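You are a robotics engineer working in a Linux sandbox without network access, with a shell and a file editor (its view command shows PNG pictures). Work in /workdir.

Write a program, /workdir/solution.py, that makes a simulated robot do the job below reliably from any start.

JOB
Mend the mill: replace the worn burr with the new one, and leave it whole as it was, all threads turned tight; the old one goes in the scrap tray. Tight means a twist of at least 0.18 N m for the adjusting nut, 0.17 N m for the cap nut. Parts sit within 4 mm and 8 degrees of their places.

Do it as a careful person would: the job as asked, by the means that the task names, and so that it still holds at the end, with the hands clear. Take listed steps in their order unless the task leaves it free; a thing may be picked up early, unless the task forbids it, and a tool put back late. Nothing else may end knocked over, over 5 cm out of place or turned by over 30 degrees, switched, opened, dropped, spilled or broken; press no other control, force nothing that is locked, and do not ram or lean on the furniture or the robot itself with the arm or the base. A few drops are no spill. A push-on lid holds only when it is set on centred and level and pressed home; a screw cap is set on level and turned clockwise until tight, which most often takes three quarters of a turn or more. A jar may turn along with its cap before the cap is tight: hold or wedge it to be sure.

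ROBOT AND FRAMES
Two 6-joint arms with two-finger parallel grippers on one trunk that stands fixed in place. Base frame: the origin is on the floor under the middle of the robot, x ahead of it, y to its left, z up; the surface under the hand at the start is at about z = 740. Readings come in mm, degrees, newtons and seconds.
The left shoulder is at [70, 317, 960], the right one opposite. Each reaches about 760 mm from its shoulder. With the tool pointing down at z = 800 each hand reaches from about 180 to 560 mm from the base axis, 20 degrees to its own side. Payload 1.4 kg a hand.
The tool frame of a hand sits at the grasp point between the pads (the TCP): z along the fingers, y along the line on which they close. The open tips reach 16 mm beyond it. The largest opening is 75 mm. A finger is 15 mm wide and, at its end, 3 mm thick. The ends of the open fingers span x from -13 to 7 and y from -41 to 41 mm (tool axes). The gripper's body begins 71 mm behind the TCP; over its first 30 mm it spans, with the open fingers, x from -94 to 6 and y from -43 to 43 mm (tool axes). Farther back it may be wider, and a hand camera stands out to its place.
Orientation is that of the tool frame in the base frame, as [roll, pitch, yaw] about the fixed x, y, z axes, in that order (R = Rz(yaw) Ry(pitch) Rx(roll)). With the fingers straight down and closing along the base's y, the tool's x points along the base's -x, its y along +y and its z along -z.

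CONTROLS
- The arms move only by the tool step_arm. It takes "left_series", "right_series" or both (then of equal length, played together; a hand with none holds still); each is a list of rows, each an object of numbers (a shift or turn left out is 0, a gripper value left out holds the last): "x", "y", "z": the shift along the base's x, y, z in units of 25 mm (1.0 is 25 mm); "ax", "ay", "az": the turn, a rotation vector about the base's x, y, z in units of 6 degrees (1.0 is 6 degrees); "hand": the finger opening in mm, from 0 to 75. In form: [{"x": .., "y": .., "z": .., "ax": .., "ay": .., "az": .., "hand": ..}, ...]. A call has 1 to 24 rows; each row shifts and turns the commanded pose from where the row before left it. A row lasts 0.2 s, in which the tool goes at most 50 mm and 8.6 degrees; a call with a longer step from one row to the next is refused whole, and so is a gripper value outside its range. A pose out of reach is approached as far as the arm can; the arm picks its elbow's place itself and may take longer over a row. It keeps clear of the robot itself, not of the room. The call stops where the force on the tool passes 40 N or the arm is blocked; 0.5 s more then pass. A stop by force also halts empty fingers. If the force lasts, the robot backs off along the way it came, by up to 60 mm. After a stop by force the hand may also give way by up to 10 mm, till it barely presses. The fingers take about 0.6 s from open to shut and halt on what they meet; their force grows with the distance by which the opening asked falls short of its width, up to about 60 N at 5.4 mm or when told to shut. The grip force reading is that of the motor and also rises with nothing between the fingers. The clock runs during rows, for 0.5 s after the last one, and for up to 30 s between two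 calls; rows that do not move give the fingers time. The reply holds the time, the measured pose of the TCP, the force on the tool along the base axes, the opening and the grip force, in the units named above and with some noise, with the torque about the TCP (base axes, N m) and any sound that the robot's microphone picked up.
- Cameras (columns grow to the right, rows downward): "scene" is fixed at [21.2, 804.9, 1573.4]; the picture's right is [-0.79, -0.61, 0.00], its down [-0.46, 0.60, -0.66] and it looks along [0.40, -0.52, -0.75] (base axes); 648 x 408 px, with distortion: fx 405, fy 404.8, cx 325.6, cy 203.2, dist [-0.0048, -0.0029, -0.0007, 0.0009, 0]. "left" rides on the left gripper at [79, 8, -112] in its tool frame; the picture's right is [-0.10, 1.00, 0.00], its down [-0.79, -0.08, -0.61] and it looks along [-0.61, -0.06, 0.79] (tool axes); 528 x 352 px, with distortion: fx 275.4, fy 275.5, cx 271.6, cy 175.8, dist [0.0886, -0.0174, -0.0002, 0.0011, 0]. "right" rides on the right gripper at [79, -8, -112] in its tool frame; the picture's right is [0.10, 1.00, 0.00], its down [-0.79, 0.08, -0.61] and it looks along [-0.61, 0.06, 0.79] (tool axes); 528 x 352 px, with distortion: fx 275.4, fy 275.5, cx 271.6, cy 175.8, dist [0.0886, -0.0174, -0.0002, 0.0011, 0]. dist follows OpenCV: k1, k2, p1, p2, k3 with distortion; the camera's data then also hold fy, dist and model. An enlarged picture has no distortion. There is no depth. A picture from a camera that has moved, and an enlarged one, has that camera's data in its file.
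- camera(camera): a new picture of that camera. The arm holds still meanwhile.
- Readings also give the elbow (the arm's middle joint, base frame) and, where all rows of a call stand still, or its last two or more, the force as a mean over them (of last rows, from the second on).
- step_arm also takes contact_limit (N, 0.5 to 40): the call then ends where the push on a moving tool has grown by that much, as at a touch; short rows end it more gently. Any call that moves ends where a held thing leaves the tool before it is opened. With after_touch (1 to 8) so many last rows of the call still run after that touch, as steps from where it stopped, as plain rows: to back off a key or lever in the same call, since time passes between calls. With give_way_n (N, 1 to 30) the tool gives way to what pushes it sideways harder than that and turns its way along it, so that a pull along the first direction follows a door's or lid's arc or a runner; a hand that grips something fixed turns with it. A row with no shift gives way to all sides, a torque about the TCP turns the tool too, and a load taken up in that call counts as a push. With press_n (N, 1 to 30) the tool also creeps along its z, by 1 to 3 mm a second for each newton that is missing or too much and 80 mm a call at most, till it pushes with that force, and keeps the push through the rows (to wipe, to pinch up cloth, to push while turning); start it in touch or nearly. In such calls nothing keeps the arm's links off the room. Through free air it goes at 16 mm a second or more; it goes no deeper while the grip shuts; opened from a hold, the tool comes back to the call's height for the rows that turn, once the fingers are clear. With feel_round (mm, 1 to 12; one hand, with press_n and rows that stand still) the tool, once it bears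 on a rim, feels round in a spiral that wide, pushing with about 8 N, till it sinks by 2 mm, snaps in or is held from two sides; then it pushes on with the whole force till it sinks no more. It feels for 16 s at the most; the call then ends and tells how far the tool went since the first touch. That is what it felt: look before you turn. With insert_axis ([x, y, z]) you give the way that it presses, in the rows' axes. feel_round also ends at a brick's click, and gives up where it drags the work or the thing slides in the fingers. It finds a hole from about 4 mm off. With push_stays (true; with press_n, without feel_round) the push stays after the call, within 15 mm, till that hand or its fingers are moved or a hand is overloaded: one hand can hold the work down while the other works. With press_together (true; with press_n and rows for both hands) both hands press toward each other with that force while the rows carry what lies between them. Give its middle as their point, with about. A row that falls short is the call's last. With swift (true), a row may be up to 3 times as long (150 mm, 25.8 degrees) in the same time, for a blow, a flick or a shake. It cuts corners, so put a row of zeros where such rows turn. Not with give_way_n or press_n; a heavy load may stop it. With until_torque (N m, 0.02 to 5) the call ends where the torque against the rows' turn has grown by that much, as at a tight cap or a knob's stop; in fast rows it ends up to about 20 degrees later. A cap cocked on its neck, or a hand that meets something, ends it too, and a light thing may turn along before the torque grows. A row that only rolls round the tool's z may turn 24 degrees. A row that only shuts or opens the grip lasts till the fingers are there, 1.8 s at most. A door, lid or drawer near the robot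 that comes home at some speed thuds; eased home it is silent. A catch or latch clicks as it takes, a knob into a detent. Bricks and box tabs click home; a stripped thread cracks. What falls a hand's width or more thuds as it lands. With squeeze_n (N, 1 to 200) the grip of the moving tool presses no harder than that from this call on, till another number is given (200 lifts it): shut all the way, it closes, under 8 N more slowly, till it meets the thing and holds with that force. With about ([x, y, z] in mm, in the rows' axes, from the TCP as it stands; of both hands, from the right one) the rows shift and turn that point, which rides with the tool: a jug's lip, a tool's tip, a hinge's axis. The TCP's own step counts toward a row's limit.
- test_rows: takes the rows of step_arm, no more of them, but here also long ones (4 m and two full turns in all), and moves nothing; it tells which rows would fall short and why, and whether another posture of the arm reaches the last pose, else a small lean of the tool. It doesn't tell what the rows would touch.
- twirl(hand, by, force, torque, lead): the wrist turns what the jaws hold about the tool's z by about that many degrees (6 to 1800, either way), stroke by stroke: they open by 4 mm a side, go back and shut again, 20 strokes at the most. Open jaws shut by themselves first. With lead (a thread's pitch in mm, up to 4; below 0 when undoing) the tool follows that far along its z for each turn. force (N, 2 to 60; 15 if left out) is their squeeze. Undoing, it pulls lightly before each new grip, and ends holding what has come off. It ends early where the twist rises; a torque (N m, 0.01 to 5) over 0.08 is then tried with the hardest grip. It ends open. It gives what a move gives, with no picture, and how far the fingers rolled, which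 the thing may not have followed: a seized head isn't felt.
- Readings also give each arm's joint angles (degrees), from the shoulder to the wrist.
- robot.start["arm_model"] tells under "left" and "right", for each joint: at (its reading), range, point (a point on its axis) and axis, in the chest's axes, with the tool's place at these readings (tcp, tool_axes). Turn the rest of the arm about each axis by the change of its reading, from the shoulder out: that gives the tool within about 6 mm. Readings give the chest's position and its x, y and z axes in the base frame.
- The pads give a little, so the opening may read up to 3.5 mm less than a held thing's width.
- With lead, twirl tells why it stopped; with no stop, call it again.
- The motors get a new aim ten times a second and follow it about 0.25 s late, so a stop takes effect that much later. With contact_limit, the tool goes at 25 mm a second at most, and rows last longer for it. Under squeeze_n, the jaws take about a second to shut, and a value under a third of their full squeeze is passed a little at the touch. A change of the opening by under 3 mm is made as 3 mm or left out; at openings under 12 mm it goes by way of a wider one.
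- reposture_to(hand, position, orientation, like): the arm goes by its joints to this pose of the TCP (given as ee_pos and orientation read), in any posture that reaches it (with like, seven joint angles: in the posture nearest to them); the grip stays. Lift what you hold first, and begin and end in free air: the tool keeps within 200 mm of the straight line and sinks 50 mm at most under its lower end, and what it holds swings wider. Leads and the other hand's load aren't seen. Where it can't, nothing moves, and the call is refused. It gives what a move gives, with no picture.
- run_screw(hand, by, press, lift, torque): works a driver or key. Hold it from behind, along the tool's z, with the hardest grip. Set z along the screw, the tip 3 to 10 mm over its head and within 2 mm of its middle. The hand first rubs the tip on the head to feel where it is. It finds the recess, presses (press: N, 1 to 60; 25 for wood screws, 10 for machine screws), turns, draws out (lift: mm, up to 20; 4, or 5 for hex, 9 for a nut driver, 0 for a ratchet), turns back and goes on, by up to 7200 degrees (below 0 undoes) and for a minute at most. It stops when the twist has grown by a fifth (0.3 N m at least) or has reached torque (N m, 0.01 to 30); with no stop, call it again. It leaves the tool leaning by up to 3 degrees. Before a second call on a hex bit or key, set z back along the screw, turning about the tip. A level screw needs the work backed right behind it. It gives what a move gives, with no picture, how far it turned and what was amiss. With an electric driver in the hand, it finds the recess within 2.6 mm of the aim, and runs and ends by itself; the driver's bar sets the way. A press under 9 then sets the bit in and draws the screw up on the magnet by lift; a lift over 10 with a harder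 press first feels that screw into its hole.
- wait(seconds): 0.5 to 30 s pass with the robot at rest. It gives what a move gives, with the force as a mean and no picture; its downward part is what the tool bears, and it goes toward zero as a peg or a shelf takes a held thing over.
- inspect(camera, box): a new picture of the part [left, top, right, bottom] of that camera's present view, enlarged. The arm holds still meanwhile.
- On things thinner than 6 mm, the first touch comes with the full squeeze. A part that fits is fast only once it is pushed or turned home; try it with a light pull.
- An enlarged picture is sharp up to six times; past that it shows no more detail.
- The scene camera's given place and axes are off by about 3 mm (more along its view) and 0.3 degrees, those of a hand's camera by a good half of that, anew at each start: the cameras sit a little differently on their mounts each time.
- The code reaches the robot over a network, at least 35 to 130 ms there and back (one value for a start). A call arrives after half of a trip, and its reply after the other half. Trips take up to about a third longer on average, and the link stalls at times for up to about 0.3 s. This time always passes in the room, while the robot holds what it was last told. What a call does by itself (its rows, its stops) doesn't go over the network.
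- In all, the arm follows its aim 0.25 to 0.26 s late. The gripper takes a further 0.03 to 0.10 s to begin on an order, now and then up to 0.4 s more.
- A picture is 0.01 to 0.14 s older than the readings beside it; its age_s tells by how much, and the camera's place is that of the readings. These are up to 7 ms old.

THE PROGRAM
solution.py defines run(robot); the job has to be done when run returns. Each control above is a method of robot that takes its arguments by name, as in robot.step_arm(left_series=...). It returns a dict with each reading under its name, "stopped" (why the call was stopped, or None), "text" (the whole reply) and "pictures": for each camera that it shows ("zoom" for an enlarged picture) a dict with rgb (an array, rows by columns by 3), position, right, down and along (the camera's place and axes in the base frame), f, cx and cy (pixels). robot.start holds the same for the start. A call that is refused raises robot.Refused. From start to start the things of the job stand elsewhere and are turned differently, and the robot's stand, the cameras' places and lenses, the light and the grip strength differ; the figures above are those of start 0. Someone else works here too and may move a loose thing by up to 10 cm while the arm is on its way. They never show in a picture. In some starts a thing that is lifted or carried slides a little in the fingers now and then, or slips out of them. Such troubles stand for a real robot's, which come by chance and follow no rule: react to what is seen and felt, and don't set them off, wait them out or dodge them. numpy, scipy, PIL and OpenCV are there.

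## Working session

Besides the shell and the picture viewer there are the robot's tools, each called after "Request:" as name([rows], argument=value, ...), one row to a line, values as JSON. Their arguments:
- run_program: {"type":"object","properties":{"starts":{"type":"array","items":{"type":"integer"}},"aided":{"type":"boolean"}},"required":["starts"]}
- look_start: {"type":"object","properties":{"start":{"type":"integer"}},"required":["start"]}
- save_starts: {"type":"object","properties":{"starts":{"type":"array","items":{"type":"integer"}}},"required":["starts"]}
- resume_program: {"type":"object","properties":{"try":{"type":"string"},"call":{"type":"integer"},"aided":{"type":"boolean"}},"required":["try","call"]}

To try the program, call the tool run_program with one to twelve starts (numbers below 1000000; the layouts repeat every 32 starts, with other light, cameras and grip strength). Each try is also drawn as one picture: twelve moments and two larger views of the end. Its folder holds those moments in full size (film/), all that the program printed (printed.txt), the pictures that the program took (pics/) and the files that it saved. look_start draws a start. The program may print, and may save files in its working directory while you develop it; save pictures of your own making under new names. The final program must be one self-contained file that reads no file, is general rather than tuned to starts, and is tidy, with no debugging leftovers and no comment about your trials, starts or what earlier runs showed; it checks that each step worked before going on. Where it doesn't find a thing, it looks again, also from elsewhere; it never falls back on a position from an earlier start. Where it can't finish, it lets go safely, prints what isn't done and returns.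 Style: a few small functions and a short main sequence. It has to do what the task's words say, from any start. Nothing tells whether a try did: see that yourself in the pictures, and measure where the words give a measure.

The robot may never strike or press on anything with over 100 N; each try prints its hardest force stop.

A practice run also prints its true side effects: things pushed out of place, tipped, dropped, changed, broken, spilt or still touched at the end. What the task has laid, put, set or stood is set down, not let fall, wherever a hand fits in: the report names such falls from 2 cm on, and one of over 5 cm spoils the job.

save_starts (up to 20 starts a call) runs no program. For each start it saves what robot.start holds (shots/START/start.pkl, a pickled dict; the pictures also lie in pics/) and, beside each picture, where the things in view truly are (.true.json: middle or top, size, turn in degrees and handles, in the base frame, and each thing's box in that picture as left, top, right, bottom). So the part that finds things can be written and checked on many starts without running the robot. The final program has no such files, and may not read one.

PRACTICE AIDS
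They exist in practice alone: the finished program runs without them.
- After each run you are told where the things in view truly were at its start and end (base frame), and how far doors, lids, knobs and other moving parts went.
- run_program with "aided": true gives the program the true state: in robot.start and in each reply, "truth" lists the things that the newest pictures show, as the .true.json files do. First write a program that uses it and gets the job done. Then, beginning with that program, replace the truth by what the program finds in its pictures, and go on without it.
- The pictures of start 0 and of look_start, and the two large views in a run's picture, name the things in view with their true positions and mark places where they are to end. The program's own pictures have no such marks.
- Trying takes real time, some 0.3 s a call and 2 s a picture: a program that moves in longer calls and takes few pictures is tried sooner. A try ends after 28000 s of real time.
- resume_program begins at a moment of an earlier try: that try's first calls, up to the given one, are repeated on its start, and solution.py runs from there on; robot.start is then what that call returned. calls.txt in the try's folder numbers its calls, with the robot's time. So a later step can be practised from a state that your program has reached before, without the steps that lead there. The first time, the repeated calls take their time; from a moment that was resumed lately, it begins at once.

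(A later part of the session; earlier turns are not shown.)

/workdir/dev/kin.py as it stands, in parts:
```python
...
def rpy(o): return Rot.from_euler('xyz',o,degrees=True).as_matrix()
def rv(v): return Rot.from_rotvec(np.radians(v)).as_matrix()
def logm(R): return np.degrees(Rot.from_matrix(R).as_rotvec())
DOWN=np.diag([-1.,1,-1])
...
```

Request:
run_program(starts=[14], aided=true)

```text
start 14: the program ran to its end; ended at 51 s after 56 calls; force stops 0; side effects: none; picture: runs/004_start14/film.png
truly, at the start (base frame, mm): coffee mill middle [427.0, 182.0, 822.0], turned -64.0 degrees; grounds drawer middle [412.0, 175.0, 772.0], turned -64.0 degrees; burr middle [417.0, 31.0, 753.0], turned -149.0 degrees; copper hopper cover middle [427.0, 182.0, 865.0], turned -64.0 degrees; crank handle middle [446.0, 142.0, 901.0], turned -64.0 degrees; cap nut middle [427.0, 182.0, 903.0], turned -64.0 degrees; scrap top [524.0, -142.0, 744.0], turned 93.0 degrees; scrap tray middle [524.0, -142.0, 751.0], turned 93.0 degrees; leaflet middle [731.0, -34.0, 873.0], turned -83.0 degrees
truly, at the end (base frame, mm): coffee mill middle [427.0, 182.0, 822.0], turned -64.0 degrees; grounds drawer middle [412.0, 175.0, 772.0], turned -64.0 degrees; burr middle [417.0, 31.0, 753.0], turned -149.0 degrees; copper hopper cover middle [427.0, 182.0, 865.0], turned -64.0 degrees; crank handle middle [446.0, 142.0, 901.0], turned -64.0 degrees; cap nut middle [427.0, 182.0, 903.0], turned -64.0 degrees; scrap top [524.0, -142.0, 744.0], turned 93.0 degrees; scrap tray middle [524.0, -142.0, 751.0], turned 93.0 degrees; leaflet middle [731.0, -34.0, 873.0], turned -83.0 degrees
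.5 -0. ] None []
(0, -1, 0) (0, 0, 0) 0.4s 34.5 [425.5, 181.5, 964.2] [-179.7, 0.3, 160.1] F [-3.4, 0.9, -1.6] [0.0, -0.05, -0.01] 75.0 fk [-0.1  0.4 -0.2] None []
(0, 0, 1) (0, 0, 0) 0.2s 35.3 [426.6, 180.7, 966.2] [-179.7, 0.4, 160.1] F [-3.8, 1.2, -0.6] [0.0, -0.01, -0.01] 75.0 fk [ 0.  -0.   0.1] None []
(0, 0, 1) (0, 0, 0) 0.2s 36.1 [426.8, 180.7, 966.3] [-179.7, 0.5, 160.1] F [0.2, 0.4, 0.3] [-0.02, -0.02, 0.0] 75.0 fk [-0.2 -0.  -0. ] None []
(0, 0, 1) (0, 0, 0) 0.2s 37.1 [426.9, 182.0, 968.0] [-179.7, 0.5, 160.2] F [7.3, -2.1, 2.8] [0.06, 0.02, 0.04] 75.0 fk [-0.2  0.  -0.2] None []
(0, 0, 1) (0, 0, 0) 0.3s 37.9 [426.7, 182.2, 968.1] [-179.7, 0.3, 160.3] F [-6.1, 1.8, -1.5] [-0.02, 0.0, 0.0] 75.0 fk [-0.1 -0.1 -0.1] None []
(0, 0, 1) (0, 0, 0) 0.3s 38.7 [425.6, 181.3, 968.4] [-179.7, 0.2, 160.1] F [-3.0, 1.5, -0.9] [-0.04, -0.05, -0.02] 75.0 fk [-0.2 -0.2 -0.2] None []
(0, 0, 1) (0, 0, 0) 0.4s 39.6 [426.7, 181.0, 970.0] [-179.7, 0.4, 160.1] F [-3.3, 2.0, -1.6] [0.02, 0.01, -0.01] 75.0 fk [-0.1 -0.3 -0.3] None []
(0, 0, -1) (0, 0, 0) 0.2s 40.4 [426.9, 180.9, 970.0] [-179.7, 0.4, 160.1] F [-3.0, 0.6, -0.9] [-0.02, -0.03, -0.02] 75.0 fk [-0.3 -0.2 -0.3] None []
(0, 0, -1) (0, 0, 0) 0.2s 41.2 [427.5, 180.8, 969.9] [-179.7, 0.5, 160.1] F [0.3, 0.6, 1.5] [-0.03, -0.02, -0.02] 75.0 fk [0.1 0.3 0.3] None []
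(0, 0, -1) (0, 0, 0) 0.2s 42.1 [427.5, 180.8, 969.0] [-179.7, 0.5, 160.1] F [-0.3, 0.4, 1.6] [-0.02, 0.03, -0.03] 75.0 fk [-0.4 -0.3 -0.3] None []
(0, 0, -1) (0, 0, 0) 0.2s 42.9 [426.5, 181.5, 967.2] [-179.7, 0.2, 160.1] F [3.2, -0.8, 1.4] [0.0, 0.03, -0.01] 75.0 fk [-0.1 -0.1  0.2] None []
(0, 0, -1) (0, 0, 0) 0.2s 43.7 [426.7, 181.1, 966.9] [-179.7, 0.2, 160.1] F [-0.9, -0.2, 0.5] [0.0, 0.02, -0.01] 75.0 fk [-0.1 -0.4 -0.2] None []
(0, 0, -1) (0, 0, 0) 0.2s 44.6 [425.9, 181.1, 963.8] [-179.7, -0.1, 160.1] F [2.1, 0.1, 1.5] [-0.02, 0.04, -0.02] 75.0 fk [-0.3 -0.1 -0.1] None []
(0, 0, -1) (0, 0, 0) 0.3s 45.4 [425.7, 181.0, 961.3] [-179.7, -0.2, 160.1] F [2.8, -1.1, 1.2] [0.0, 0.04, -0.05] 75.0 fk [-0.3  0.1  0.3] None []
(0, 0, -1) (0, 0, 0) 0.2s 46.2 [425.6, 181.0, 961.2] [-179.7, -0.2, 160.1] F [0.1, 0.3, -1.2] [0.01, 0.0, 0.01] 75.0 fk [-0.2  0.1 -0.2] None []
(0, 0, 0) (0, 0, 45) 0.6s 48.7 [425.5, 178.3, 959.9] [-179.8, -0.2, -155.4] F [1.6, -1.3, 0.4] [0.0, -0.02, -0.06] 75.0 fk [-0.  -0.1 -0.1] None []
(0, 0, 0) (0, 0, 45) 0.7s 51.2 [424.7, 179.6, 960.6] [-179.9, 0.0, -110.4] F [7.6, -1.7, 2.5] [0.05, 0.08, -0.04] 75.0 fk [-0.4 -0.2 -0.2] None []
```

```bash
cd /workdir/runs/004_start14; head -62 printed.txt | cut -c1-420; ls pics; python3 -c "
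import cv2,numpy as np,glob
a=[cv2.resize(cv2.imread(f),(792,528)) for f in sorted(glob.glob('pics/*.png'))[3:]]
cv2.imwrite('/tmp/l.png',np.vstack([np.hstack(a[1:3]),np.hstack(a[3:5])]))
"
```

```text
/workdir/runs/004_start14 True ['Refused', '__class__', '__delattr__', '__dict__', '__dir__', '__doc__', '__eq__', '__firstlineno__', '__format__', '__ge__', '__getattr__', '__getattribute__', '__getstate__', '__gt__', '__hash__', '__init__', '__init_subclass__', '__le__', '__lt__', '__module__', '__ne__', '__new__', '__reduce__', '__reduce_ex__', '__repr__', '__setattr__', '__sizeof__', '__static_attributes__', '__s
 0.0 [397.4, 300.6, 883.8] [-179.7, 0.1, -180.0] F [0.1, 0.4, -0.4] [-0.05, -0.01, 0.02] 75.0 fk [-0.1 -0.1 -0.2] None ['scene', 'right', 'left']
(0, 0, 0) (0, 0, 0) 0.4s 1.4 [397.4, 300.8, 883.8] [-179.7, 0.1, -180.0] F [-0.2, -0.4, -0.4] [0.01, -0.04, -0.01] 75.0 fk [-0.1  0.2 -0.2] None []
time: 1.4
left_ee_pos: [397.4, 300.8, 883.8]
left_orientation: [-179.7, 0.1, -180.0]
left_contact_force: [-0.2, -0.4, -0.4]
left_mean force: [0.06, 0.09, -0.08]
left_wrist_torque: [0.01, -0.04, -0.01]
left_gripper_width: 75.0
left_finger_force: 0.0
left_joint angles: [-0.3, 26.9, 0.0, 93.3, 59.8, 89.7, -0.2]
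left_elbow: [199.0, 301.0, 1196.0]
right_ee_pos: [399.3, -297.7, 884.2]
right_orientation: [179.8, 0.6, -179.5]
right_contact_force: [-0.2, 0.3, 0.5]
right_mean force: [-0.24, 0.18, 0.18]
right_wrist_torque: [0.0, 0.01, -0.02]
right_gripper_width: 75.0
right_finger_force: 0.0
right_joint angles: [0.3, 26.7, 0.0, 93.4, 59.3, 89.8, -0.2]
right_elbow: [199.0, -299.1, 1195.9]
left joints allow a turn about the tool's z of: [120.0, -120.0]
chest position: [-0.1, -0.0, 959.9]
chest axes: [[1.0, 0.0, 0.0], [0.0, 1.0, 0.0], [0.0, 0.0, 1.0]]
dict_keys(['stopped', 'text', 'time', 'left_ee_pos', 'left_orientation', 'left_contact_force', 'left_mean force', 'left_wrist_torque', 'left_gripper_width', 'left_finger_force', 'left_joint angles', 'left_elbow', 'right_ee_pos', 'right_orientation', 'right_contact_force', 'right_mean force', 'right_wrist_torque', 'right_gripper_width', 'right_finger_force', 'right_joint angles', 'right_elbow', "left joints allow a tu
(0, 0, 0) (0, 0, 0) 0.4s 2.8 [397.4, 300.8, 883.8] [-179.7, 0.1, -180.0] F [-0.6, 0.9, -0.1] [0.03, 0.02, -0.01] 75.0 fk [-0.1  0.2 -0.2] None []
(0, 0, 0) (0, 0, 0) 0.4s 4.3 [397.4, 300.8, 883.8] [-179.7, 0.1, -180.0] F [-0.3, -0.5, 0.0] [-0.02, -0.03, -0.01] 75.0 fk [-0.1  0.2 -0.2] None []
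(0, 0, 80) (0, 0, 0) 0.4s 5.7 [397.4, 301.0, 960.7] [-179.7, -0.5, 180.0] F [-4.7, 0.0, -3.5] [-0.02, -0.05, 0.0] 75.0 fk [-0.2  0.1 -0.1] None []
 7.3 [397.5, 300.9, 960.8] [-179.7, -0.5, 180.0] F [-1.3, -0.7, -0.9] [0.01, -0.06, -0.02] 75.0 fk [0.1 0.2 0.2] None []
(0, 0, 0) (0, 0, 0) 0.4s 8.8 [397.5, 300.9, 960.9] [-179.7, -0.4, 180.0] F [0.4, 0.1, -1.4] [0.02, -0.03, -0.01] 75.0 fk [0.1 0.2 0.1] None []
(30, -118, 0) (0, 0, -20) 0.7s 11.0 [428.3, 184.5, 963.6] [-179.8, 0.2, 160.2] F [-7.5, 3.2, -3.4] [0.0, -0.02, 0.02] 75.0 fk [-0.2  0.6  0.1] None []
taken [{'name': 'coffee mill', 'centre': [427.0, 182.0, 822.0], 'size': [136.0, 136.0, 165.0], 'yaw': -64.0, 'tilt': 0, 'foot_top_z': [740.0, 905.0]}, {'name': 'grounds drawer', 'centre': [412.0, 175.0, 772.0], 'size': [82.0, 112.0, 36.0], 'yaw': -64.0, 'tilt': 0, 'foot_top_z': [754.0, 790.0]}, {'name': 'burr', 'centre': [417.0, 31.0, 753.0], 'size': [30.0, 30.0, 26.0], 'yaw': -149.0, 'tilt': 0, 'foot_top_z': [740.0,
(1, 0, 0) (0, 0, 0) 0.3s 12.0 [428.6, 184.4, 964.9] [-179.7, 0.1, 160.2] F [-3.2, 0.8, -0.5] [0.0, -0.03, 0.03] 75.0 fk [-0.3 -0.4 -0.4] None []
(1, 0, 0) (0, 0, 0) 0.3s 12.8 [429.6, 183.9, 964.6] [-179.7, 0.1, 160.2] F [-3.1, 1.4, -2.0] [0.0, -0.03, 0.03] 75.0 fk [-0.  -0.3 -0.4] None []
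(1, 0, 0) (0, 0, 0) 0.3s 13.6 [430.8, 184.1, 965.6] [-179.7, 0.1, 160.1] F [-3.3, 1.2, -0.6] [-0.02, -0.03, 0.03] 75.0 fk [-0.2 -0.  -0.5] None []
(1, 0, 0) (0, 0, 0) 0.3s 14.5 [431.3, 183.5, 966.0] [-179.7, 0.3, 160.2] F [-1.6, 0.6, -0.5] [-0.01, 0.05, -0.04] 75.0 fk [-0.5 -0.2 -0.5] None []
(1, 0, 0) (0, 0, 0) 0.3s 15.3 [431.1, 183.6, 965.2] [-179.7, 0.2, 160.2] F [-2.5, 1.5, -1.4] [0.0, 0.0, -0.01] 75.0 fk [-0.1  0.3 -0.4] None []
(1, 0, 0) (0, 0, 0) 0.3s 16.1 [432.6, 183.6, 965.3] [-179.7, 0.3, 160.2] F [-3.9, 0.8, -1.3] [-0.01, -0.02, 0.03] 75.0 fk [ 0.  -0.2 -0.2] None []
(-1, 0, 0) (0, 0, 0) 0.5s 17.0 [432.6, 183.2, 965.3] [-179.7, 0.3, 160.2] F [-0.2, 0.4, -0.3] [-0.01, -0.02, 0.01] 75.0 fk [ 0.   0.2 -0.2] None []
(-1, 0, 0) (0, 0, 0) 0.3s 17.8 [432.3, 183.1, 964.9] [-179.7, 0.2, 160.2] F [1.7, 0.1, 0.8] [-0.02, 0.02, -0.01] 75.0 fk [-0.2 -0.2 -0.1] None []
(-1, 0, 0) (0, 0, 0) 0.3s 18.6 [431.5, 183.5, 963.5] [-179.7, 0.0, 160.2] F [2.1, 0.1, 1.2] [-0.01, 0.02, 0.03] 75.0 fk [-0.4 -0.3 -0.3] None []
(-1, 0, 0) (0, 0, 0) 0.3s 19.5 [429.5, 183.8, 962.0] [-179.7, -0.2, 160.1] F [7.1, -2.0, 1.5] [-0.02, 0.02, -0.04] 75.0 fk [-0.2 -0.  -0.1] None []
(-1, 0, 0) (0, 0, 0) 0.3s 20.3 [429.4, 183.9, 961.9] [-179.7, -0.3, 160.1] F [2.5, -1.1, 1.5] [0.02, 0.02, -0.02] 75.0 fk [-0.1 -0.1  0. ] None []
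(-1, 0, 0) (0, 0, 0) 0.3s 21.1 [427.9, 183.5, 961.2] [-179.7, -0.4, 160.1] F [-0.7, 0.2, -1.5] [-0.01, -0.03, -0.03] 75.0 fk [-0.1 -0.1 -0.1] None []
(-1, 0, 0) (0, 0, 0) 0.3s 22.0 [427.2, 182.8, 961.7] [-179.7, -0.2, 160.1] F [3.5, -1.2, 1.1] [-0.04, 0.02, 0.0] 75.0 fk [-0.2  0.1  0.4] None []
(-1, 0, 0) (0, 0, 0) 0.5s 22.8 [426.7, 184.1, 961.6] [-179.7, -0.3, 160.2] F [3.8, -1.9, 2.0] [0.0, 0.04, 0.0] 75.0 fk [-0.1 -0.4  0.2] None []
(0, 1, 0) (0, 0, 0) 0.3s 23.6 [426.3, 184.4, 961.6] [-179.7, -0.3, 160.2] F [1.5, -0.2, -0.2] [0.0, 0.01, -0.04] 75.0 fk [-0.4 -0.4 -0.1] None []
(0, 1, 0) (0, 0, 0) 0.3s 24.5 [426.6, 184.3, 961.4] [-179.7, -0.3, 160.2] F [3.0, -0.4, 1.5] [0.0, 0.03, 0.02] 75.0 fk [ 0.1 -0.6 -0.1] None []
(0, 1, 0) (0, 0, 0) 0.3s 25.3 [426.0, 185.5, 961.7] [-179.7, -0.3, 160.2] F [3.0, -0.9, 1.2] [-0.02, 0.0, 0.04] 75.0 fk [-0.2  0.1 -0.3] None []
(0, 1, 0) (0, 0, 0) 0.3s 26.1 [426.3, 186.2, 961.4] [-179.7, -0.3, 160.2] F [3.7, -0.7, 0.4] [0.04, 0.03, 0.0] 75.0 fk [-0.3  0.1 -0. ] None []
(0, 1, 0) (0, 0, 0) 0.3s 27.0 [425.0, 186.8, 961.0] [-179.7, -0.3, 160.2] F [-0.6, 0.6, -0.1] [0.04, 0.01, 0.01] 75.0 fk [ 0.1 -0.2  0.1] None []
(0, 1, 0) (0, 0, 0) 0.3s 27.8 [425.3, 188.2, 961.0] [-179.7, -0.3, 160.1] F [1.0, -1.0, 0.3] [0.05, 0.02, 0.0] 75.0 fk [-0.1 -0.1  0.1] None []
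(0, -1, 0) (0, 0, 0) 0.5s 28.6 [425.3, 187.0, 962.1] [-179.7, -0.2, 160.1] F [3.0, -1.8, 1.9] [-0.02, 0.0, 0.02] 75.0 fk [-0.2 -0.3 -0.2] None []
(0, -1, 0) (0, 0, 0) 0.3s 29.5 [425.8, 186.5, 962.5] [-179.7, -0.1, 160.0] F [-2.7, -0.1, -2.1] [0.01, -0.01, -0.01] 75.0 fk [0.  0.  0.2] None []
(0, -1, 0) (0, 0, 0) 0.3s 30.3 [425.7, 186.2, 962.5] [-179.7, 0.0, 160.0] F [1.2, 0.1, -0.3] [0.01, 0.0, -0.02] 75.0 fk [-0.1 -0.4  0.2] None []
(0, -1, 0) (0, 0, 0) 0.3s 31.1 [425.3, 186.0, 962.9] [-179.7, -0.1, 160.0] F [-1.4, 0.6, -0.7] [-0.02, -0.04, -0.01] 75.0 fk [ 0.2 -0.2  0.2] None []
(0, -1, 0) (0, 0, 0) 0.3s 32.0 [425.3, 184.8, 962.9] [-179.7, 0.0, 160.1] F [-1.0, 0.7, -1.3] [0.0, -0.02, -0.02] 75.0 fk [-0.2 -0.4  0.2] None []
(0, -1, 0) (0, 0, 0) 0.3s 32.8 [426.0, 184.0, 964.0] [-179.7, 0.2, 160.1] F [-2.7, 1.3, -1.4] [-0.04, -0.01, -0.02] 75.0 fk [ 0.1 -0.   0.2] None []
(0, -1, 0) (0, 0, 0) 0.3s 33.6 [425.7, 182.1, 964.2] [-179.7, 0.3, 160.1] F [-3.0, 1.1, -1.4] [0.01, -0.02, -0.02] 75.0 fk [-0.1  0.5 -0. ] None []
(0, -1, 0) (0, 0, 0) 0.4s 34.5 [425.5, 181.5, 964.2] [-179.7, 0.3, 160.1] F [-3.4, 0.9, -1.6] [0.0, -0.05, -0.01] 75.0 fk [-0.1  0.4 -0.2] None []
(0, 0, 1) (0, 0, 0) 0.2s 35.3 [426.6, 180.7, 966.2] [-179.7, 0.4, 160.1] F [-3.8, 1.2, -0.6] [0.0, -0.01, -0.01] 75.0 fk [ 0.  -0.   0.1] None []
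000_left.json
000_left.png
000_right.json
000_right.png
000_scene.json
000_scene.png
010_left.json
010_left.png
059_left.json
059_left.png
060_zoom.json
060_zoom.png
062_left.json
062_left.png
065_left.json
065_left.png
```

View /tmp/l.png

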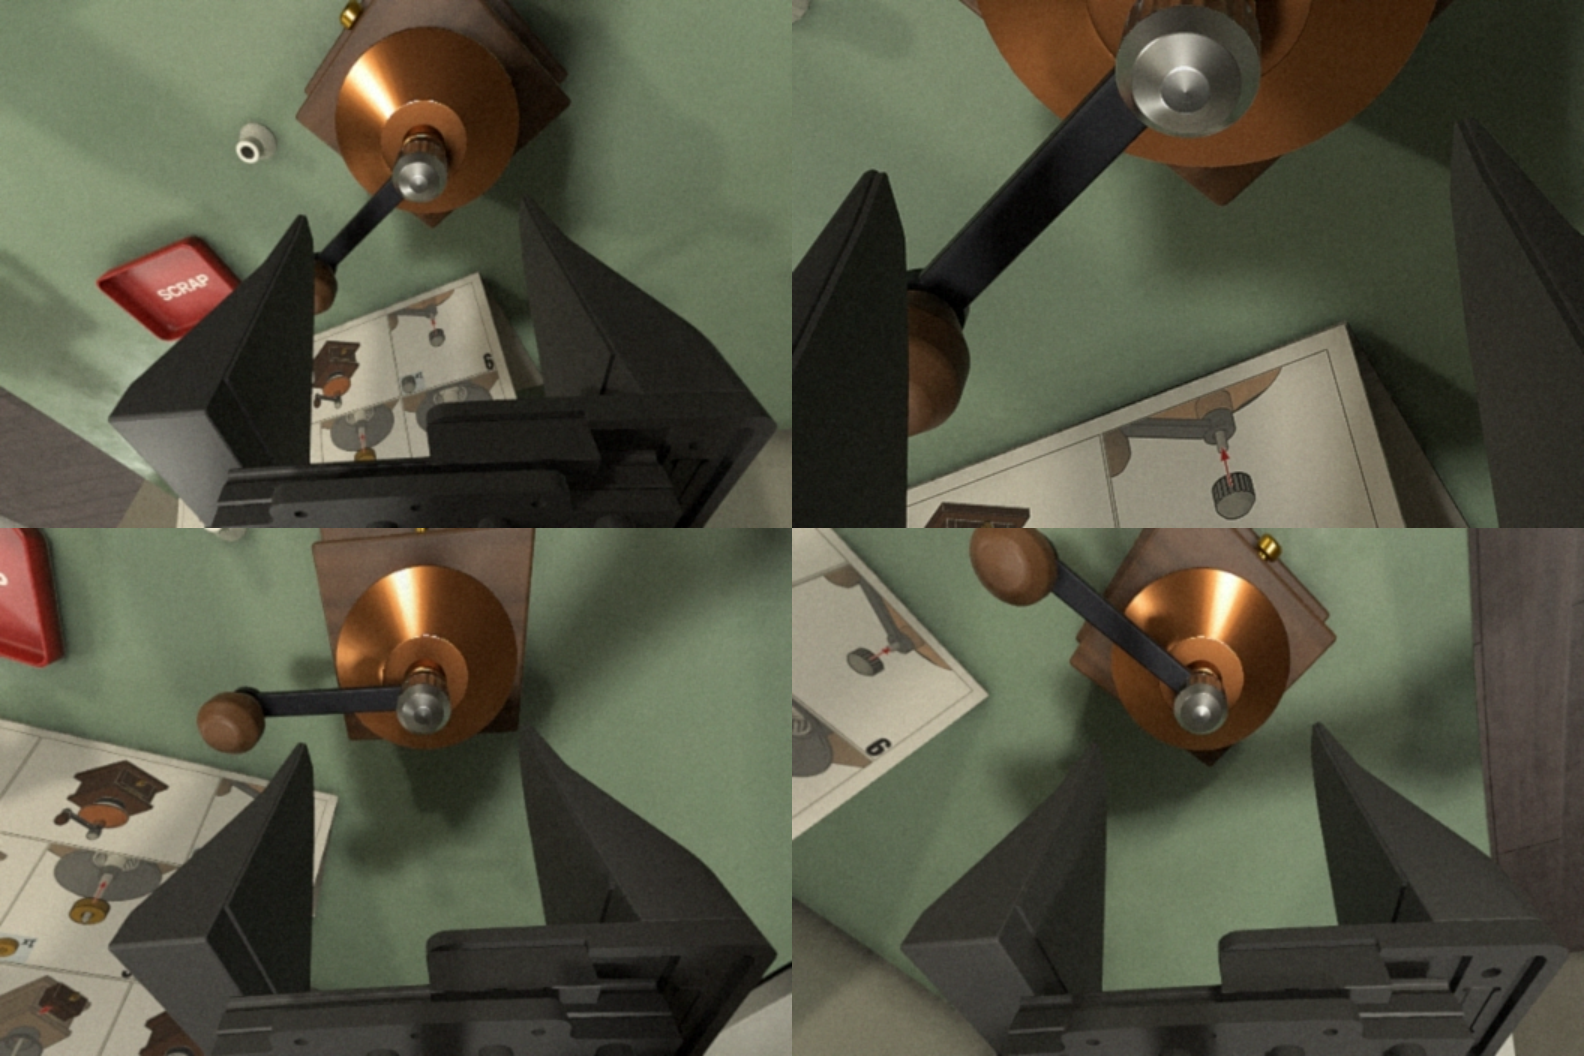

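```bash
cd /workdir; cat >> dev/kin.py <<'E'
def project(p,X):
    X=np.asarray(X,float)-p['position']
    A=np.array([p['right'],p['down'],p['along']]); c=X@A.T
    x,y=c[...,0]/c[...,2],c[...,1]/c[...,2]
    if 'dist' in p:
        k1,k2,p1,p2,k3=p['dist'];r=x*x+y*y;g=1+r*(k1+r*(k2+r*k3))
        x,y=x*g+2*p1*x*y+p2*(r+2*x*x),y*g+p1*(r+2*y*y)+2*p2*x*y
    return np.stack([p['f']*x+p['cx'],p.get('fy',p['f'])*y+p['cy']],-1)
E
cat dev/kin.py > solution.py; cat >> solution.py <<'E'
import pickle
def run(robot):
    T={t['name']:t for t in robot.start['truth']}
    sc=robot.start['pictures']['scene']
    out={}
    def z(n,X,h):
        u=project(sc,X); s=h*sc['f']/np.linalg.norm(X-sc['position'])
        try: p=robot.inspect(camera='scene',box=[int(u[0]-1.58*s),int(u[1]-s),int(u[0]+1.58*s),int(u[1]+s)])['pictures']['zoom']
        except robot.Refused as e: print(e);return
        out[n]=p; cv2.imwrite(n+'.png',p['rgb'][:,:,::-1])
    m=np.array(T['coffee mill']['centre'])
    z('mill',m,115);z('top',m+[0,0,60],50)
    z('finger',np.array(robot.start['left_ee_pos'])+[0,0,30],70)
    r=robot.step_arm(left_series=[dict(y=.4,az=1.25)]*12)
    z('finger2',np.array(r['left_ee_pos'])+[0,0,30],70)
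    r=robot.step_arm(left_series=[dict(az=-1.25,hand=20)]*12)
    z('finger3',np.array(r['left_ee_pos'])+[0,0,30],70)
    robot.camera(camera='left')
    robot.inspect(camera='left',box=[200,100,350,200])
    z('mill2',m,115)
    if 'burr' in T: z('burr',np.array(T['burr']['centre']),30)
    pickle.dump((out,T),open('o.pkl','wb'))
E
```

```text
(no output)
```

Request:
run_program(starts=[22,3], aided=true)

```text
start 22: the program ran to its end; ended at 7 s after 11 calls; force stops 0; side effects: none; picture: runs/005_start22/film.png
truly, at the start (base frame, mm): coffee mill middle [451.0, 75.0, 822.0], turned -52.0 degrees; burr middle [594.0, -1.0, 753.0], turned -152.0 degrees; copper hopper cover middle [451.0, 75.0, 865.0], turned -52.0 degrees; crank handle middle [478.0, 39.0, 901.0], turned -53.0 degrees; cap nut middle [451.0, 75.0, 903.0], turned -52.0 degrees; scrap top [494.0, -174.0, 744.0], turned 165.0 degrees; scrap tray middle [494.0, -174.0, 751.0], turned 165.0 degrees
truly, at the end (base frame, mm): coffee mill middle [451.0, 75.0, 822.0], turned -52.0 degrees; burr middle [594.0, -1.0, 753.0], turned -152.0 degrees; copper hopper cover middle [451.0, 75.0, 865.0], turned -52.0 degrees; crank handle middle [478.0, 39.0, 901.0], turned -53.0 degrees; cap nut middle [451.0, 75.0, 903.0], turned -52.0 degrees; scrap top [494.0, -174.0, 744.0], turned 165.0 degrees; scrap tray middle [494.0, -174.0, 751.0], turned 165.0 degrees

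start 3: the program ran to its end; ended at 7 s after 11 calls; force stops 0; side effects: none; picture: runs/005_start3/film.png
truly, at the start (base frame, mm): coffee mill middle [463.0, 99.0, 822.0], turned -86.0 degrees; grounds drawer middle [447.0, 98.0, 772.0], turned -86.0 degrees; burr middle [651.0, 38.0, 753.0], turned 40.0 degrees; copper hopper cover middle [463.0, 99.0, 865.0], turned -86.0 degrees; crank handle middle [465.0, 55.0, 901.0], turned -86.0 degrees; cap nut middle [463.0, 99.0, 903.0], turned -86.0 degrees; scrap top [590.0, -110.0, 744.0], turned -90.0 degrees; scrap tray middle [590.0, -110.0, 751.0], turned -90.0 degrees; leaflet middle [837.0, 285.0, 873.0], turned -88.0 degrees
truly, at the end (base frame, mm): coffee mill middle [463.0, 99.0, 822.0], turned -86.0 degrees; grounds drawer middle [447.0, 98.0, 772.0], turned -86.0 degrees; burr middle [651.0, 38.0, 753.0], turned 40.0 degrees; copper hopper cover middle [463.0, 99.0, 865.0], turned -86.0 degrees; crank handle middle [465.0, 55.0, 901.0], turned -86.0 degrees; cap nut middle [463.0, 99.0, 903.0], turned -86.0 degrees; scrap top [590.0, -110.0, 744.0], turned -90.0 degrees; scrap tray middle [590.0, -110.0, 751.0], turned -90.0 degrees
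```

```bash
cd /workdir/runs; cat > /workdir/dev/mont.py <<'E'
import sys,cv2,numpy as np
# usage: mont.py out cols width files...
out,cols,w=sys.argv[1],int(sys.argv[2]),int(sys.argv[3]);fs=sys.argv[4:]
a=[]
for f in fs:
    i=cv2.imread(f)
    if i is None: continue
    i=cv2.resize(i,(w,int(w*2/3)),interpolation=cv2.INTER_AREA if w<i.shape[1] else cv2.INTER_CUBIC)
    cv2.putText(i,f.split('/')[-1][:-4],(3,14),0,.5,(0,255,255),1);a.append(i)
while len(a)%cols:a.append(a[0]*0)
cv2.imwrite(out,np.vstack([np.hstack(a[i:i+cols]) for i in range(0,len(a),cols)]))
E
python3 ../dev/mont.py /tmp/l.png 3 648 005_start22/{mill2,top,finger,finger2,finger3}.png 005_start3/{mill2,top,finger2}.png $(ls 005_start3/pics/*zoom.png | sed -n 6p)
```

```text
(no output)
```

View /tmp/l.png

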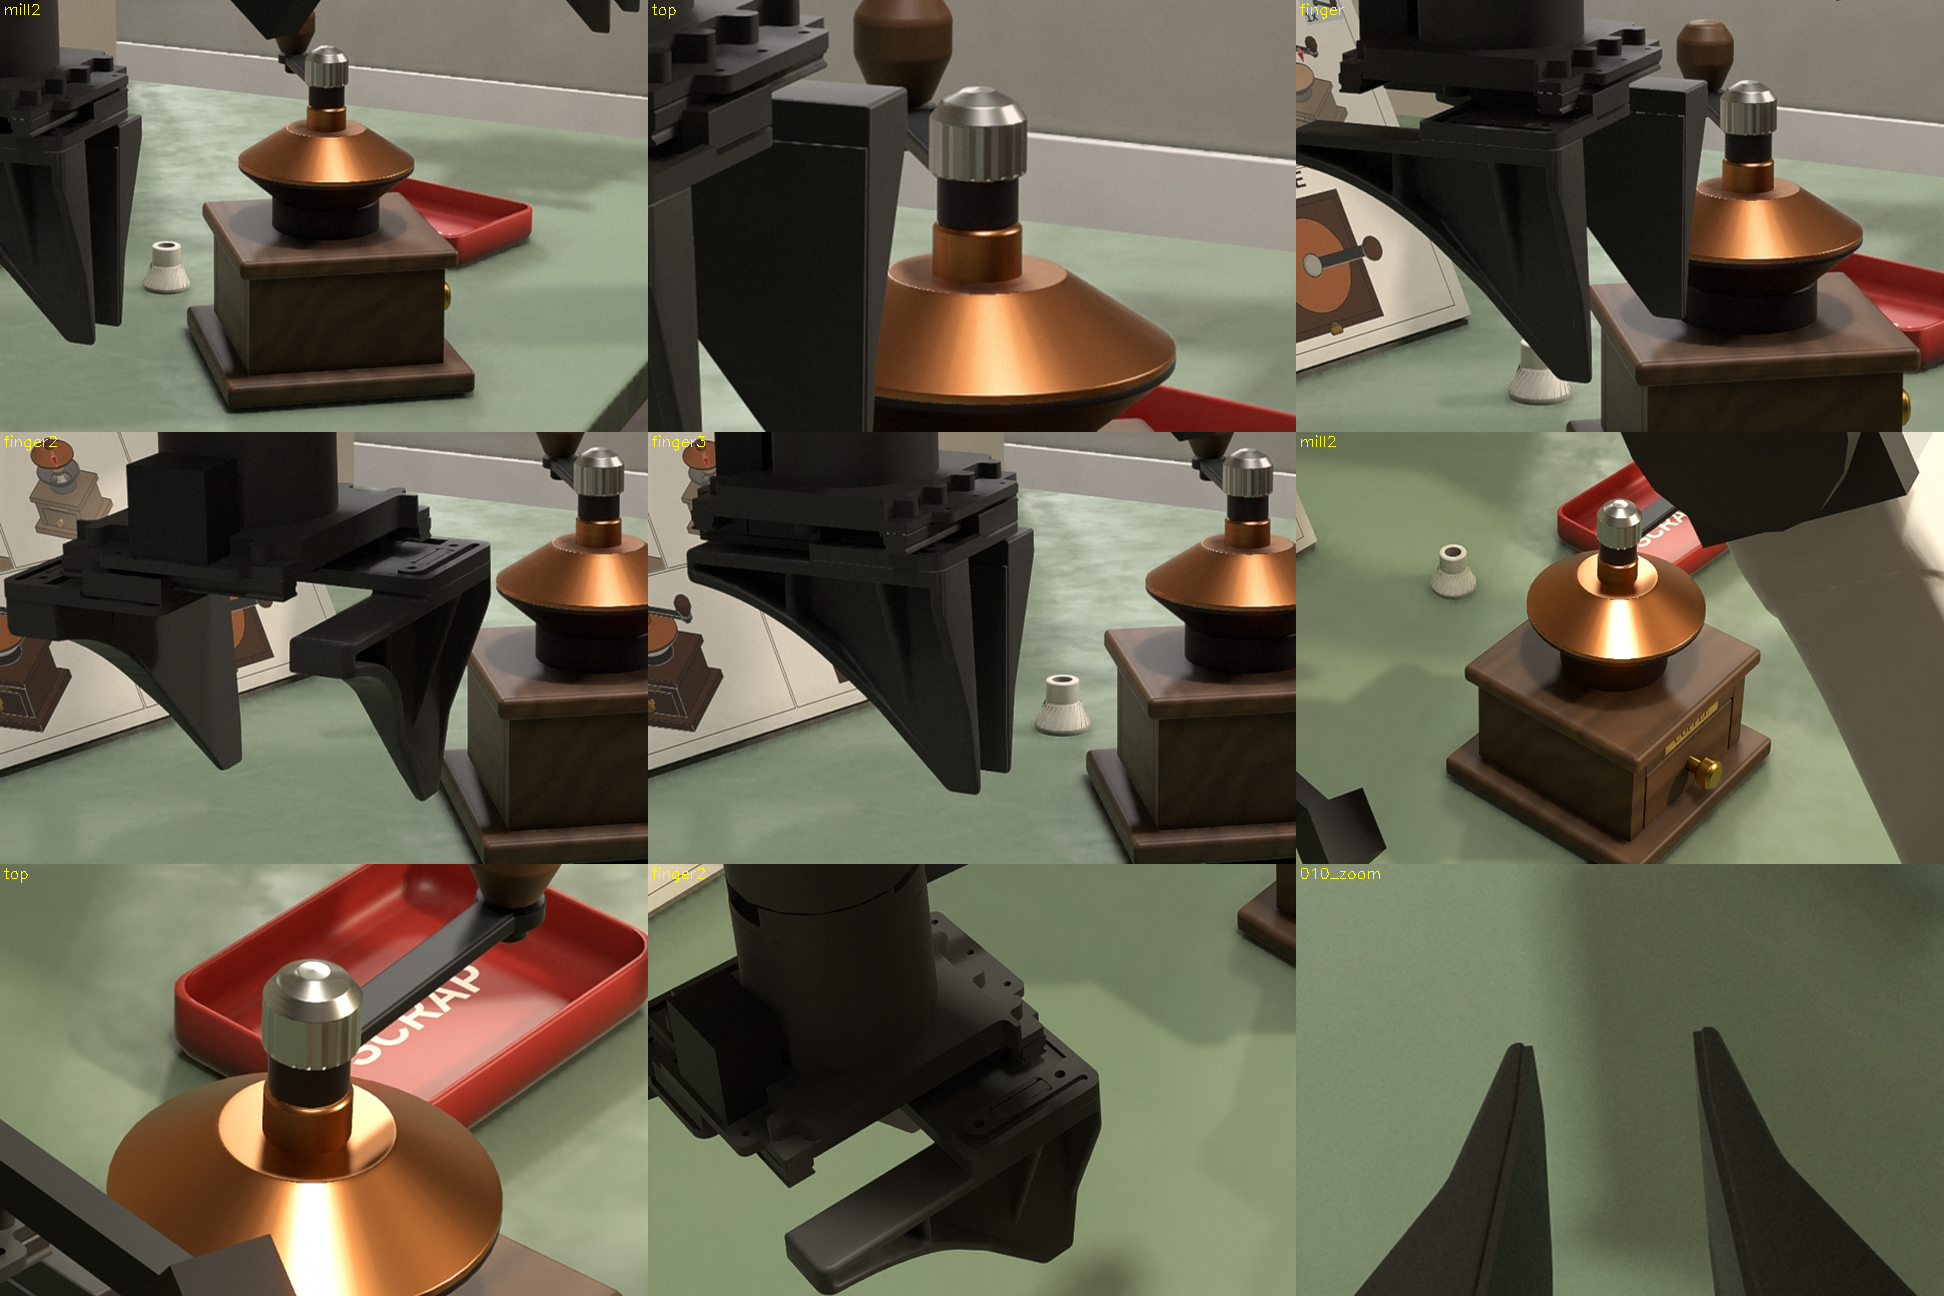

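```bash
cd /workdir/dev; cat > rect.py <<'E'
from kin import *
import pickle
def rect(p,O,U,V,ur,vr,s,step=5):
    u=np.arange(ur[0],ur[1],1/s);v=np.arange(vr[1],vr[0],-1/s)
    X=O+u[None,:,None]*U+v[:,None,None]*V
    m=project(p,X).astype(np.float32)
    im=cv2.remap(p['rgb'][:,:,::-1],m[...,0],m[...,1],cv2.INTER_CUBIC)
    im=(255*(im/255.)**.7).astype(np.uint8)
    o=im.copy()
    for a in range(int(np.ceil(ur[0]/step))*step,int(ur[1]),step):
        x=int(round((a-ur[0])*s));cv2.line(o,(x,0),(x,len(v)),(255,255,0),1)
    for a in range(int(np.ceil(vr[0]/step))*step,int(vr[1]),step):
        y=int(round((vr[1]-a)*s));cv2.line(o,(0,y),(len(u),y),(255,255,0),1)
    im=cv2.addWeighted(im,.75,o,.25,0)
    for a in range(int(np.ceil(ur[0]/step/2))*step*2,int(ur[1]),step*2):cv2.putText(im,str(a),(int((a-ur[0])*s)-8,12),0,.4,(0,255,255))
    for a in range(int(np.ceil(vr[0]/step/2))*step*2,int(vr[1]),step*2):cv2.putText(im,str(a),(0,int((vr[1]-a)*s)+4),0,.4,(0,255,255))
    return im
def side(p,c,ur,vr,s,step=5):
    O=np.array([c[0],c[1],0.]);d=O-p['position'];U=np.array([d[1],-d[0],0]);U/=np.linalg.norm(U)
    return rect(p,O,U,np.array([0,0,1.]),ur,vr,s,step)
if __name__=='__main__':
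    o,T=pickle.load(open('../runs/005_start22/o.pkl','rb'))
    c=T['coffee mill']['centre']
    a=side(o['top'],c,(-20,55),(830,920),10)
    b=side(o['mill2'],c,(-90,90),(740,920),5)
    d=side(o['burr'],T['burr']['centre'],(-20,20),(732,777),20,2)
    cv2.imwrite('/tmp/l.png',np.hstack([a,b[:,300:],d]))
    print(o['top']['position'])
E
python3 rect.py
```

```text
[  -7.4 1105.1 1136.4]
```

View /tmp/l.png

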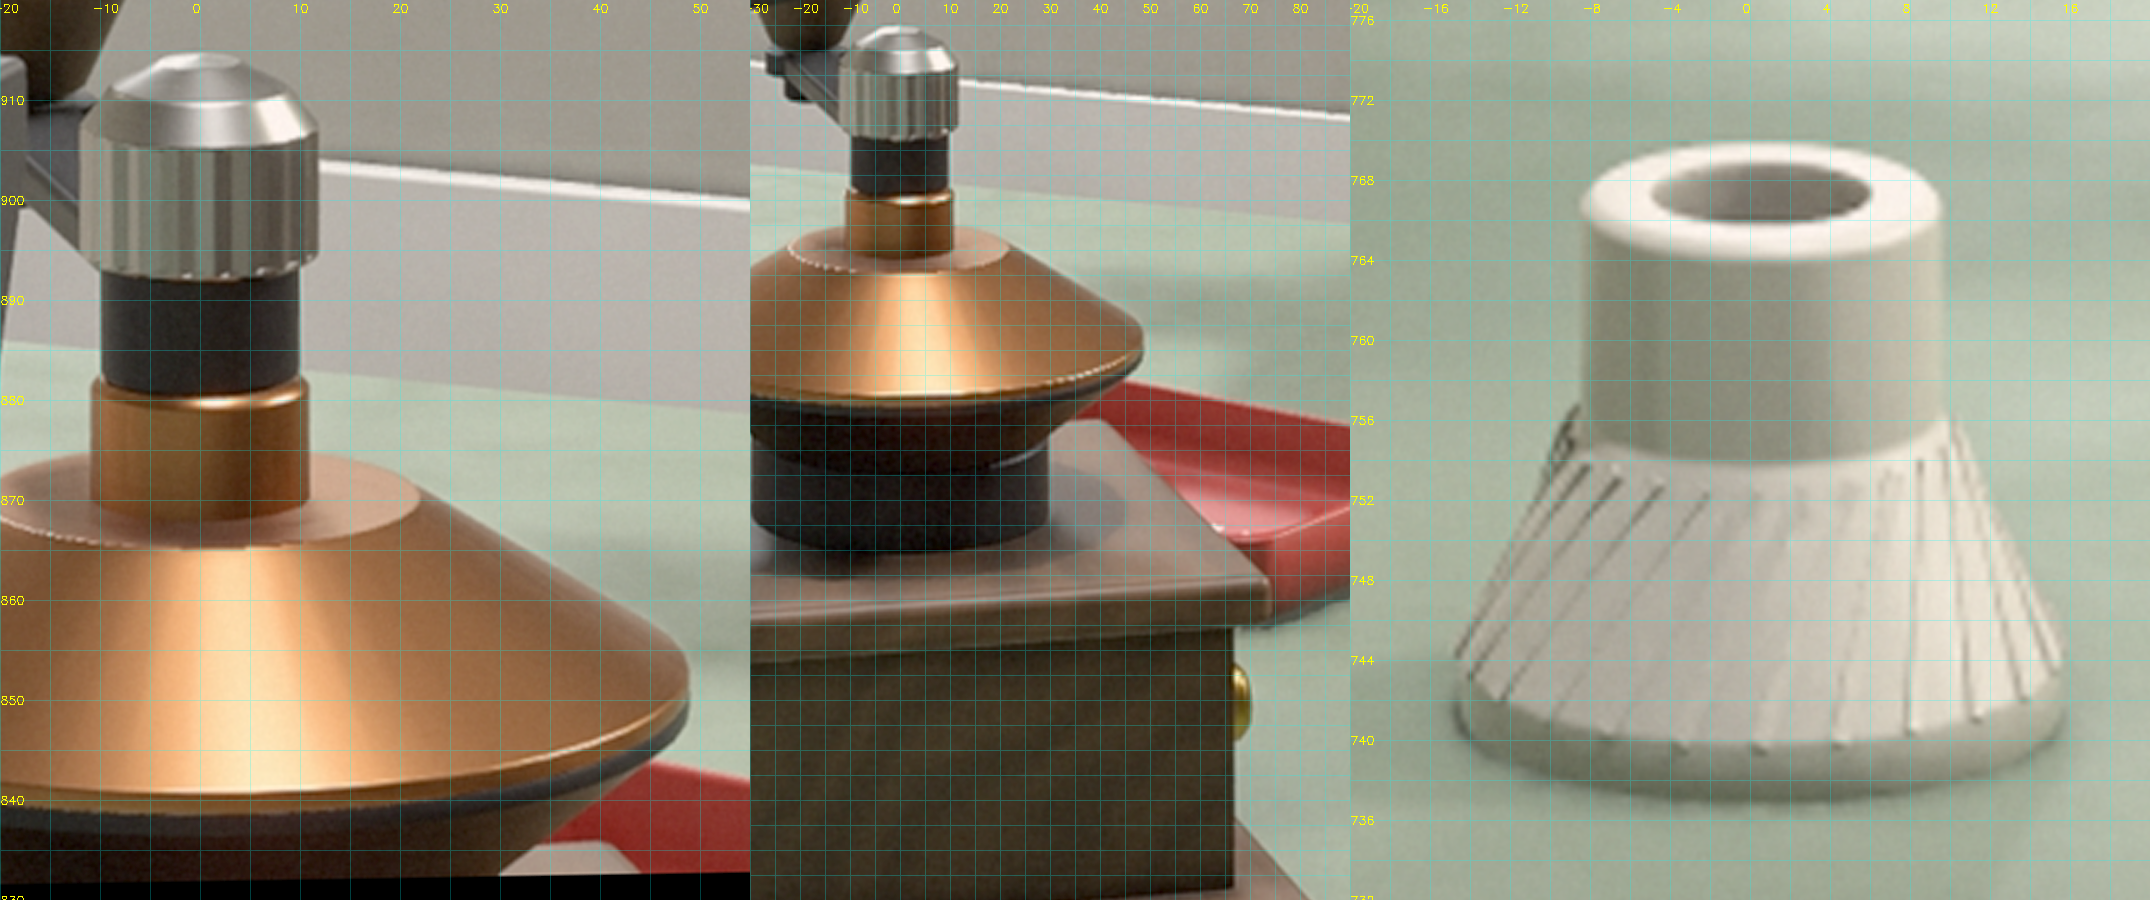

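```bash
cd /workdir; cat > dev/basic.py <<'E'
import pickle
class Arm:
    def __init__(s,robot,side):
        s.robot,s.side=robot,side; s.r=robot.start; s.log=[]
    def pose(s): return np.array(s.r[s.side+'_ee_pos']),rpy(s.r[s.side+'_orientation'])
    def q(s): return np.array(s.r[s.side+'_joint angles'])[[0,1,3,4,5,6]]
    def step(s,d,a=(0,0,0),hand=None,v=25,w=8,**k):
        d=np.array(d,float);a=np.array(a,float)
        n=max(1,int(np.ceil(max(np.linalg.norm(d)/v,np.linalg.norm(a)/w))))
        row=dict(zip(('x','y','z','ax','ay','az'),map(float,np.r_[d/25,a/6]/n)))
        if hand is not None: row['hand']=hand
        while n>0:
            s.r=s.robot.step_arm(**{s.side+'_series':[row]*min(n,24)},**k);n-=24
            if s.r['stopped']: print('STOP',s.r['stopped']);break
        return s.r
    def go(s,p,R,it=1,**k):
        for _ in range(it):
            a,B=s.pose(); s.step(p-a,logm(R@B.T),**k)
    def pic(s,box=None,cam=None,tag=''):
        cam=cam or s.side
        r=s.robot.camera(camera=cam) if box is None else s.robot.inspect(camera=cam,box=box)
        p=r['pictures'][cam if box is None else 'zoom']
        s.log.append(dict(pic=p,r={k:v for k,v in s.r.items() if k!='pictures'},tag=tag,cam=cam,truth=r.get('truth')))
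        return p
    def show(s,n=''):
        r=s.r;h=s.side
        print(n,r['time'],r[h+'_ee_pos'],r[h+'_orientation'],'F',r[h+'_contact_force'],r[h+'_wrist_torque'],'w',r[h+'_gripper_width'],r[h+'_finger_force'],r['stopped'] or '')
def ori(yaw,tilt=0): return rv([0,0,yaw])@rv([0,-tilt,0])@DOWN
E
cat dev/kin.py dev/basic.py > solution.py; cat >> solution.py <<'E'
def run(robot):
    T={t['name']:t for t in robot.start['truth']}
    m=np.array(T['coffee mill']['centre']);m[2]=0
    A=Arm(robot,'left')
    y0=np.degrees(np.arctan2(m[1]-300,m[0]-60))
    A.step([0,0,90])
    rng=np.random.default_rng(1)
    for tilt in (0,18):
        for dy in (0,-30,-60,-30,0,30,60,30):
            z=rng.choice([955,985]);R=ori(y0+dy,tilt)
            A.go(m+[0,0,z]+rv([0,0,y0+dy])@[rng.uniform(-40,5),rng.uniform(-20,20),0],R);A.pic()
    for d in ([-100,0],[-90,80],[-90,-80],[-150,0],[-20,-90],[-20,90]):
        A.go(m+[0,0,965]+rv([0,0,y0])@[*d,0],ori(y0-d[1]*.3,0));A.pic()
    R=ori(y0,18)
    A.go(m+[0,0,955],R);A.pic()
    for d in np.r_[np.eye(3),-np.eye(3)]:
        A.step(d*8);A.step(-d*8);A.pic()
    pickle.dump((A.log,T,{k:v for k,v in robot.start.items()}),open('log.pkl','wb'))
E
```

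```text
(no output)
```

Request:
run_program(starts=[14,7,21], aided=true)

```text
start 14: the program ran to its end; ended at 52 s after 65 calls; force stops 0; side effects: none; picture: runs/006_start14/film.png
truly, at the start (base frame, mm): coffee mill middle [427.0, 182.0, 822.0], turned -64.0 degrees; grounds drawer middle [412.0, 175.0, 772.0], turned -64.0 degrees; burr middle [417.0, 31.0, 753.0], turned -149.0 degrees; copper hopper cover middle [427.0, 182.0, 865.0], turned -64.0 degrees; crank handle middle [446.0, 142.0, 901.0], turned -64.0 degrees; cap nut middle [427.0, 182.0, 903.0], turned -64.0 degrees; scrap top [524.0, -142.0, 744.0], turned 93.0 degrees; scrap tray middle [524.0, -142.0, 751.0], turned 93.0 degrees; leaflet middle [731.0, -34.0, 873.0], turned -83.0 degrees
truly, at the end (base frame, mm): coffee mill middle [427.0, 182.0, 822.0], turned -64.0 degrees; grounds drawer middle [412.0, 175.0, 772.0], turned -64.0 degrees; burr middle [417.0, 31.0, 753.0], turned -149.0 degrees; copper hopper cover middle [427.0, 182.0, 865.0], turned -64.0 degrees; crank handle middle [446.0, 142.0, 901.0], turned -64.0 degrees; cap nut middle [427.0, 182.0, 903.0], turned -64.0 degrees; scrap top [524.0, -142.0, 744.0], turned 93.0 degrees; scrap tray middle [524.0, -142.0, 751.0], turned 93.0 degrees; leaflet middle [731.0, -34.0, 873.0], turned -83.0 degrees

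start 7: the program ran to its end; ended at 51 s after 65 calls; force stops 0; side effects: none; picture: runs/006_start7/film.png
truly, at the start (base frame, mm): coffee mill middle [369.0, 86.0, 822.0], turned -86.0 degrees; grounds drawer middle [353.0, 85.0, 772.0], turned -86.0 degrees; burr middle [519.0, 156.0, 753.0], turned 35.0 degrees; copper hopper cover middle [369.0, 86.0, 865.0], turned -86.0 degrees; crank handle middle [373.0, 41.0, 901.0], turned -86.0 degrees; cap nut middle [369.0, 86.0, 903.0], turned -86.0 degrees; scrap top [489.0, -146.0, 744.0], turned -90.0 degrees; scrap tray middle [489.0, -146.0, 751.0], turned -90.0 degrees; leaflet middle [723.0, 64.0, 873.0], turned -104.0 degrees
truly, at the end (base frame, mm): coffee mill middle [369.0, 86.0, 822.0], turned -86.0 degrees; grounds drawer middle [353.0, 85.0, 772.0], turned -86.0 degrees; burr middle [519.0, 156.0, 753.0], turned 35.0 degrees; copper hopper cover middle [369.0, 86.0, 865.0], turned -86.0 degrees; crank handle middle [373.0, 41.0, 901.0], turned -86.0 degrees; cap nut middle [369.0, 86.0, 903.0], turned -86.0 degrees; scrap top [489.0, -146.0, 744.0], turned -90.0 degrees; scrap tray middle [489.0, -146.0, 751.0], turned -90.0 degrees; leaflet middle [723.0, 64.0, 873.0], turned -104.0 degrees

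start 21: the program ran to its end; ended at 47 s after 65 calls; force stops 0; side effects: none; picture: runs/006_start21/film.png
truly, at the start (base frame, mm): coffee mill middle [420.0, 212.0, 822.0], turned -98.0 degrees; grounds drawer middle [404.0, 214.0, 772.0], turned -98.0 degrees; burr middle [489.0, 54.0, 753.0], turned -160.0 degrees; copper hopper cover middle [420.0, 212.0, 865.0], turned -98.0 degrees; crank handle middle [414.0, 168.0, 901.0], turned -98.0 degrees; cap nut middle [420.0, 212.0, 903.0], turned -98.0 degrees; scrap top [460.0, -170.0, 744.0], turned -95.0 degrees; scrap tray middle [460.0, -170.0, 751.0], turned -95.0 degrees; leaflet middle [693.0, 112.0, 873.0], turned -80.0 degrees
truly, at the end (base frame, mm): coffee mill middle [420.0, 212.0, 822.0], turned -98.0 degrees; grounds drawer middle [404.0, 214.0, 772.0], turned -98.0 degrees; burr middle [489.0, 54.0, 753.0], turned -160.0 degrees; copper hopper cover middle [420.0, 212.0, 865.0], turned -98.0 degrees; crank handle middle [414.0, 168.0, 901.0], turned -98.0 degrees; cap nut middle [420.0, 212.0, 903.0], turned -98.0 degrees; scrap top [460.0, -170.0, 744.0], turned -95.0 degrees; scrap tray middle [460.0, -170.0, 751.0], turned -95.0 degrees; leaflet middle [693.0, 112.0, 873.0], turned -80.0 degrees
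```

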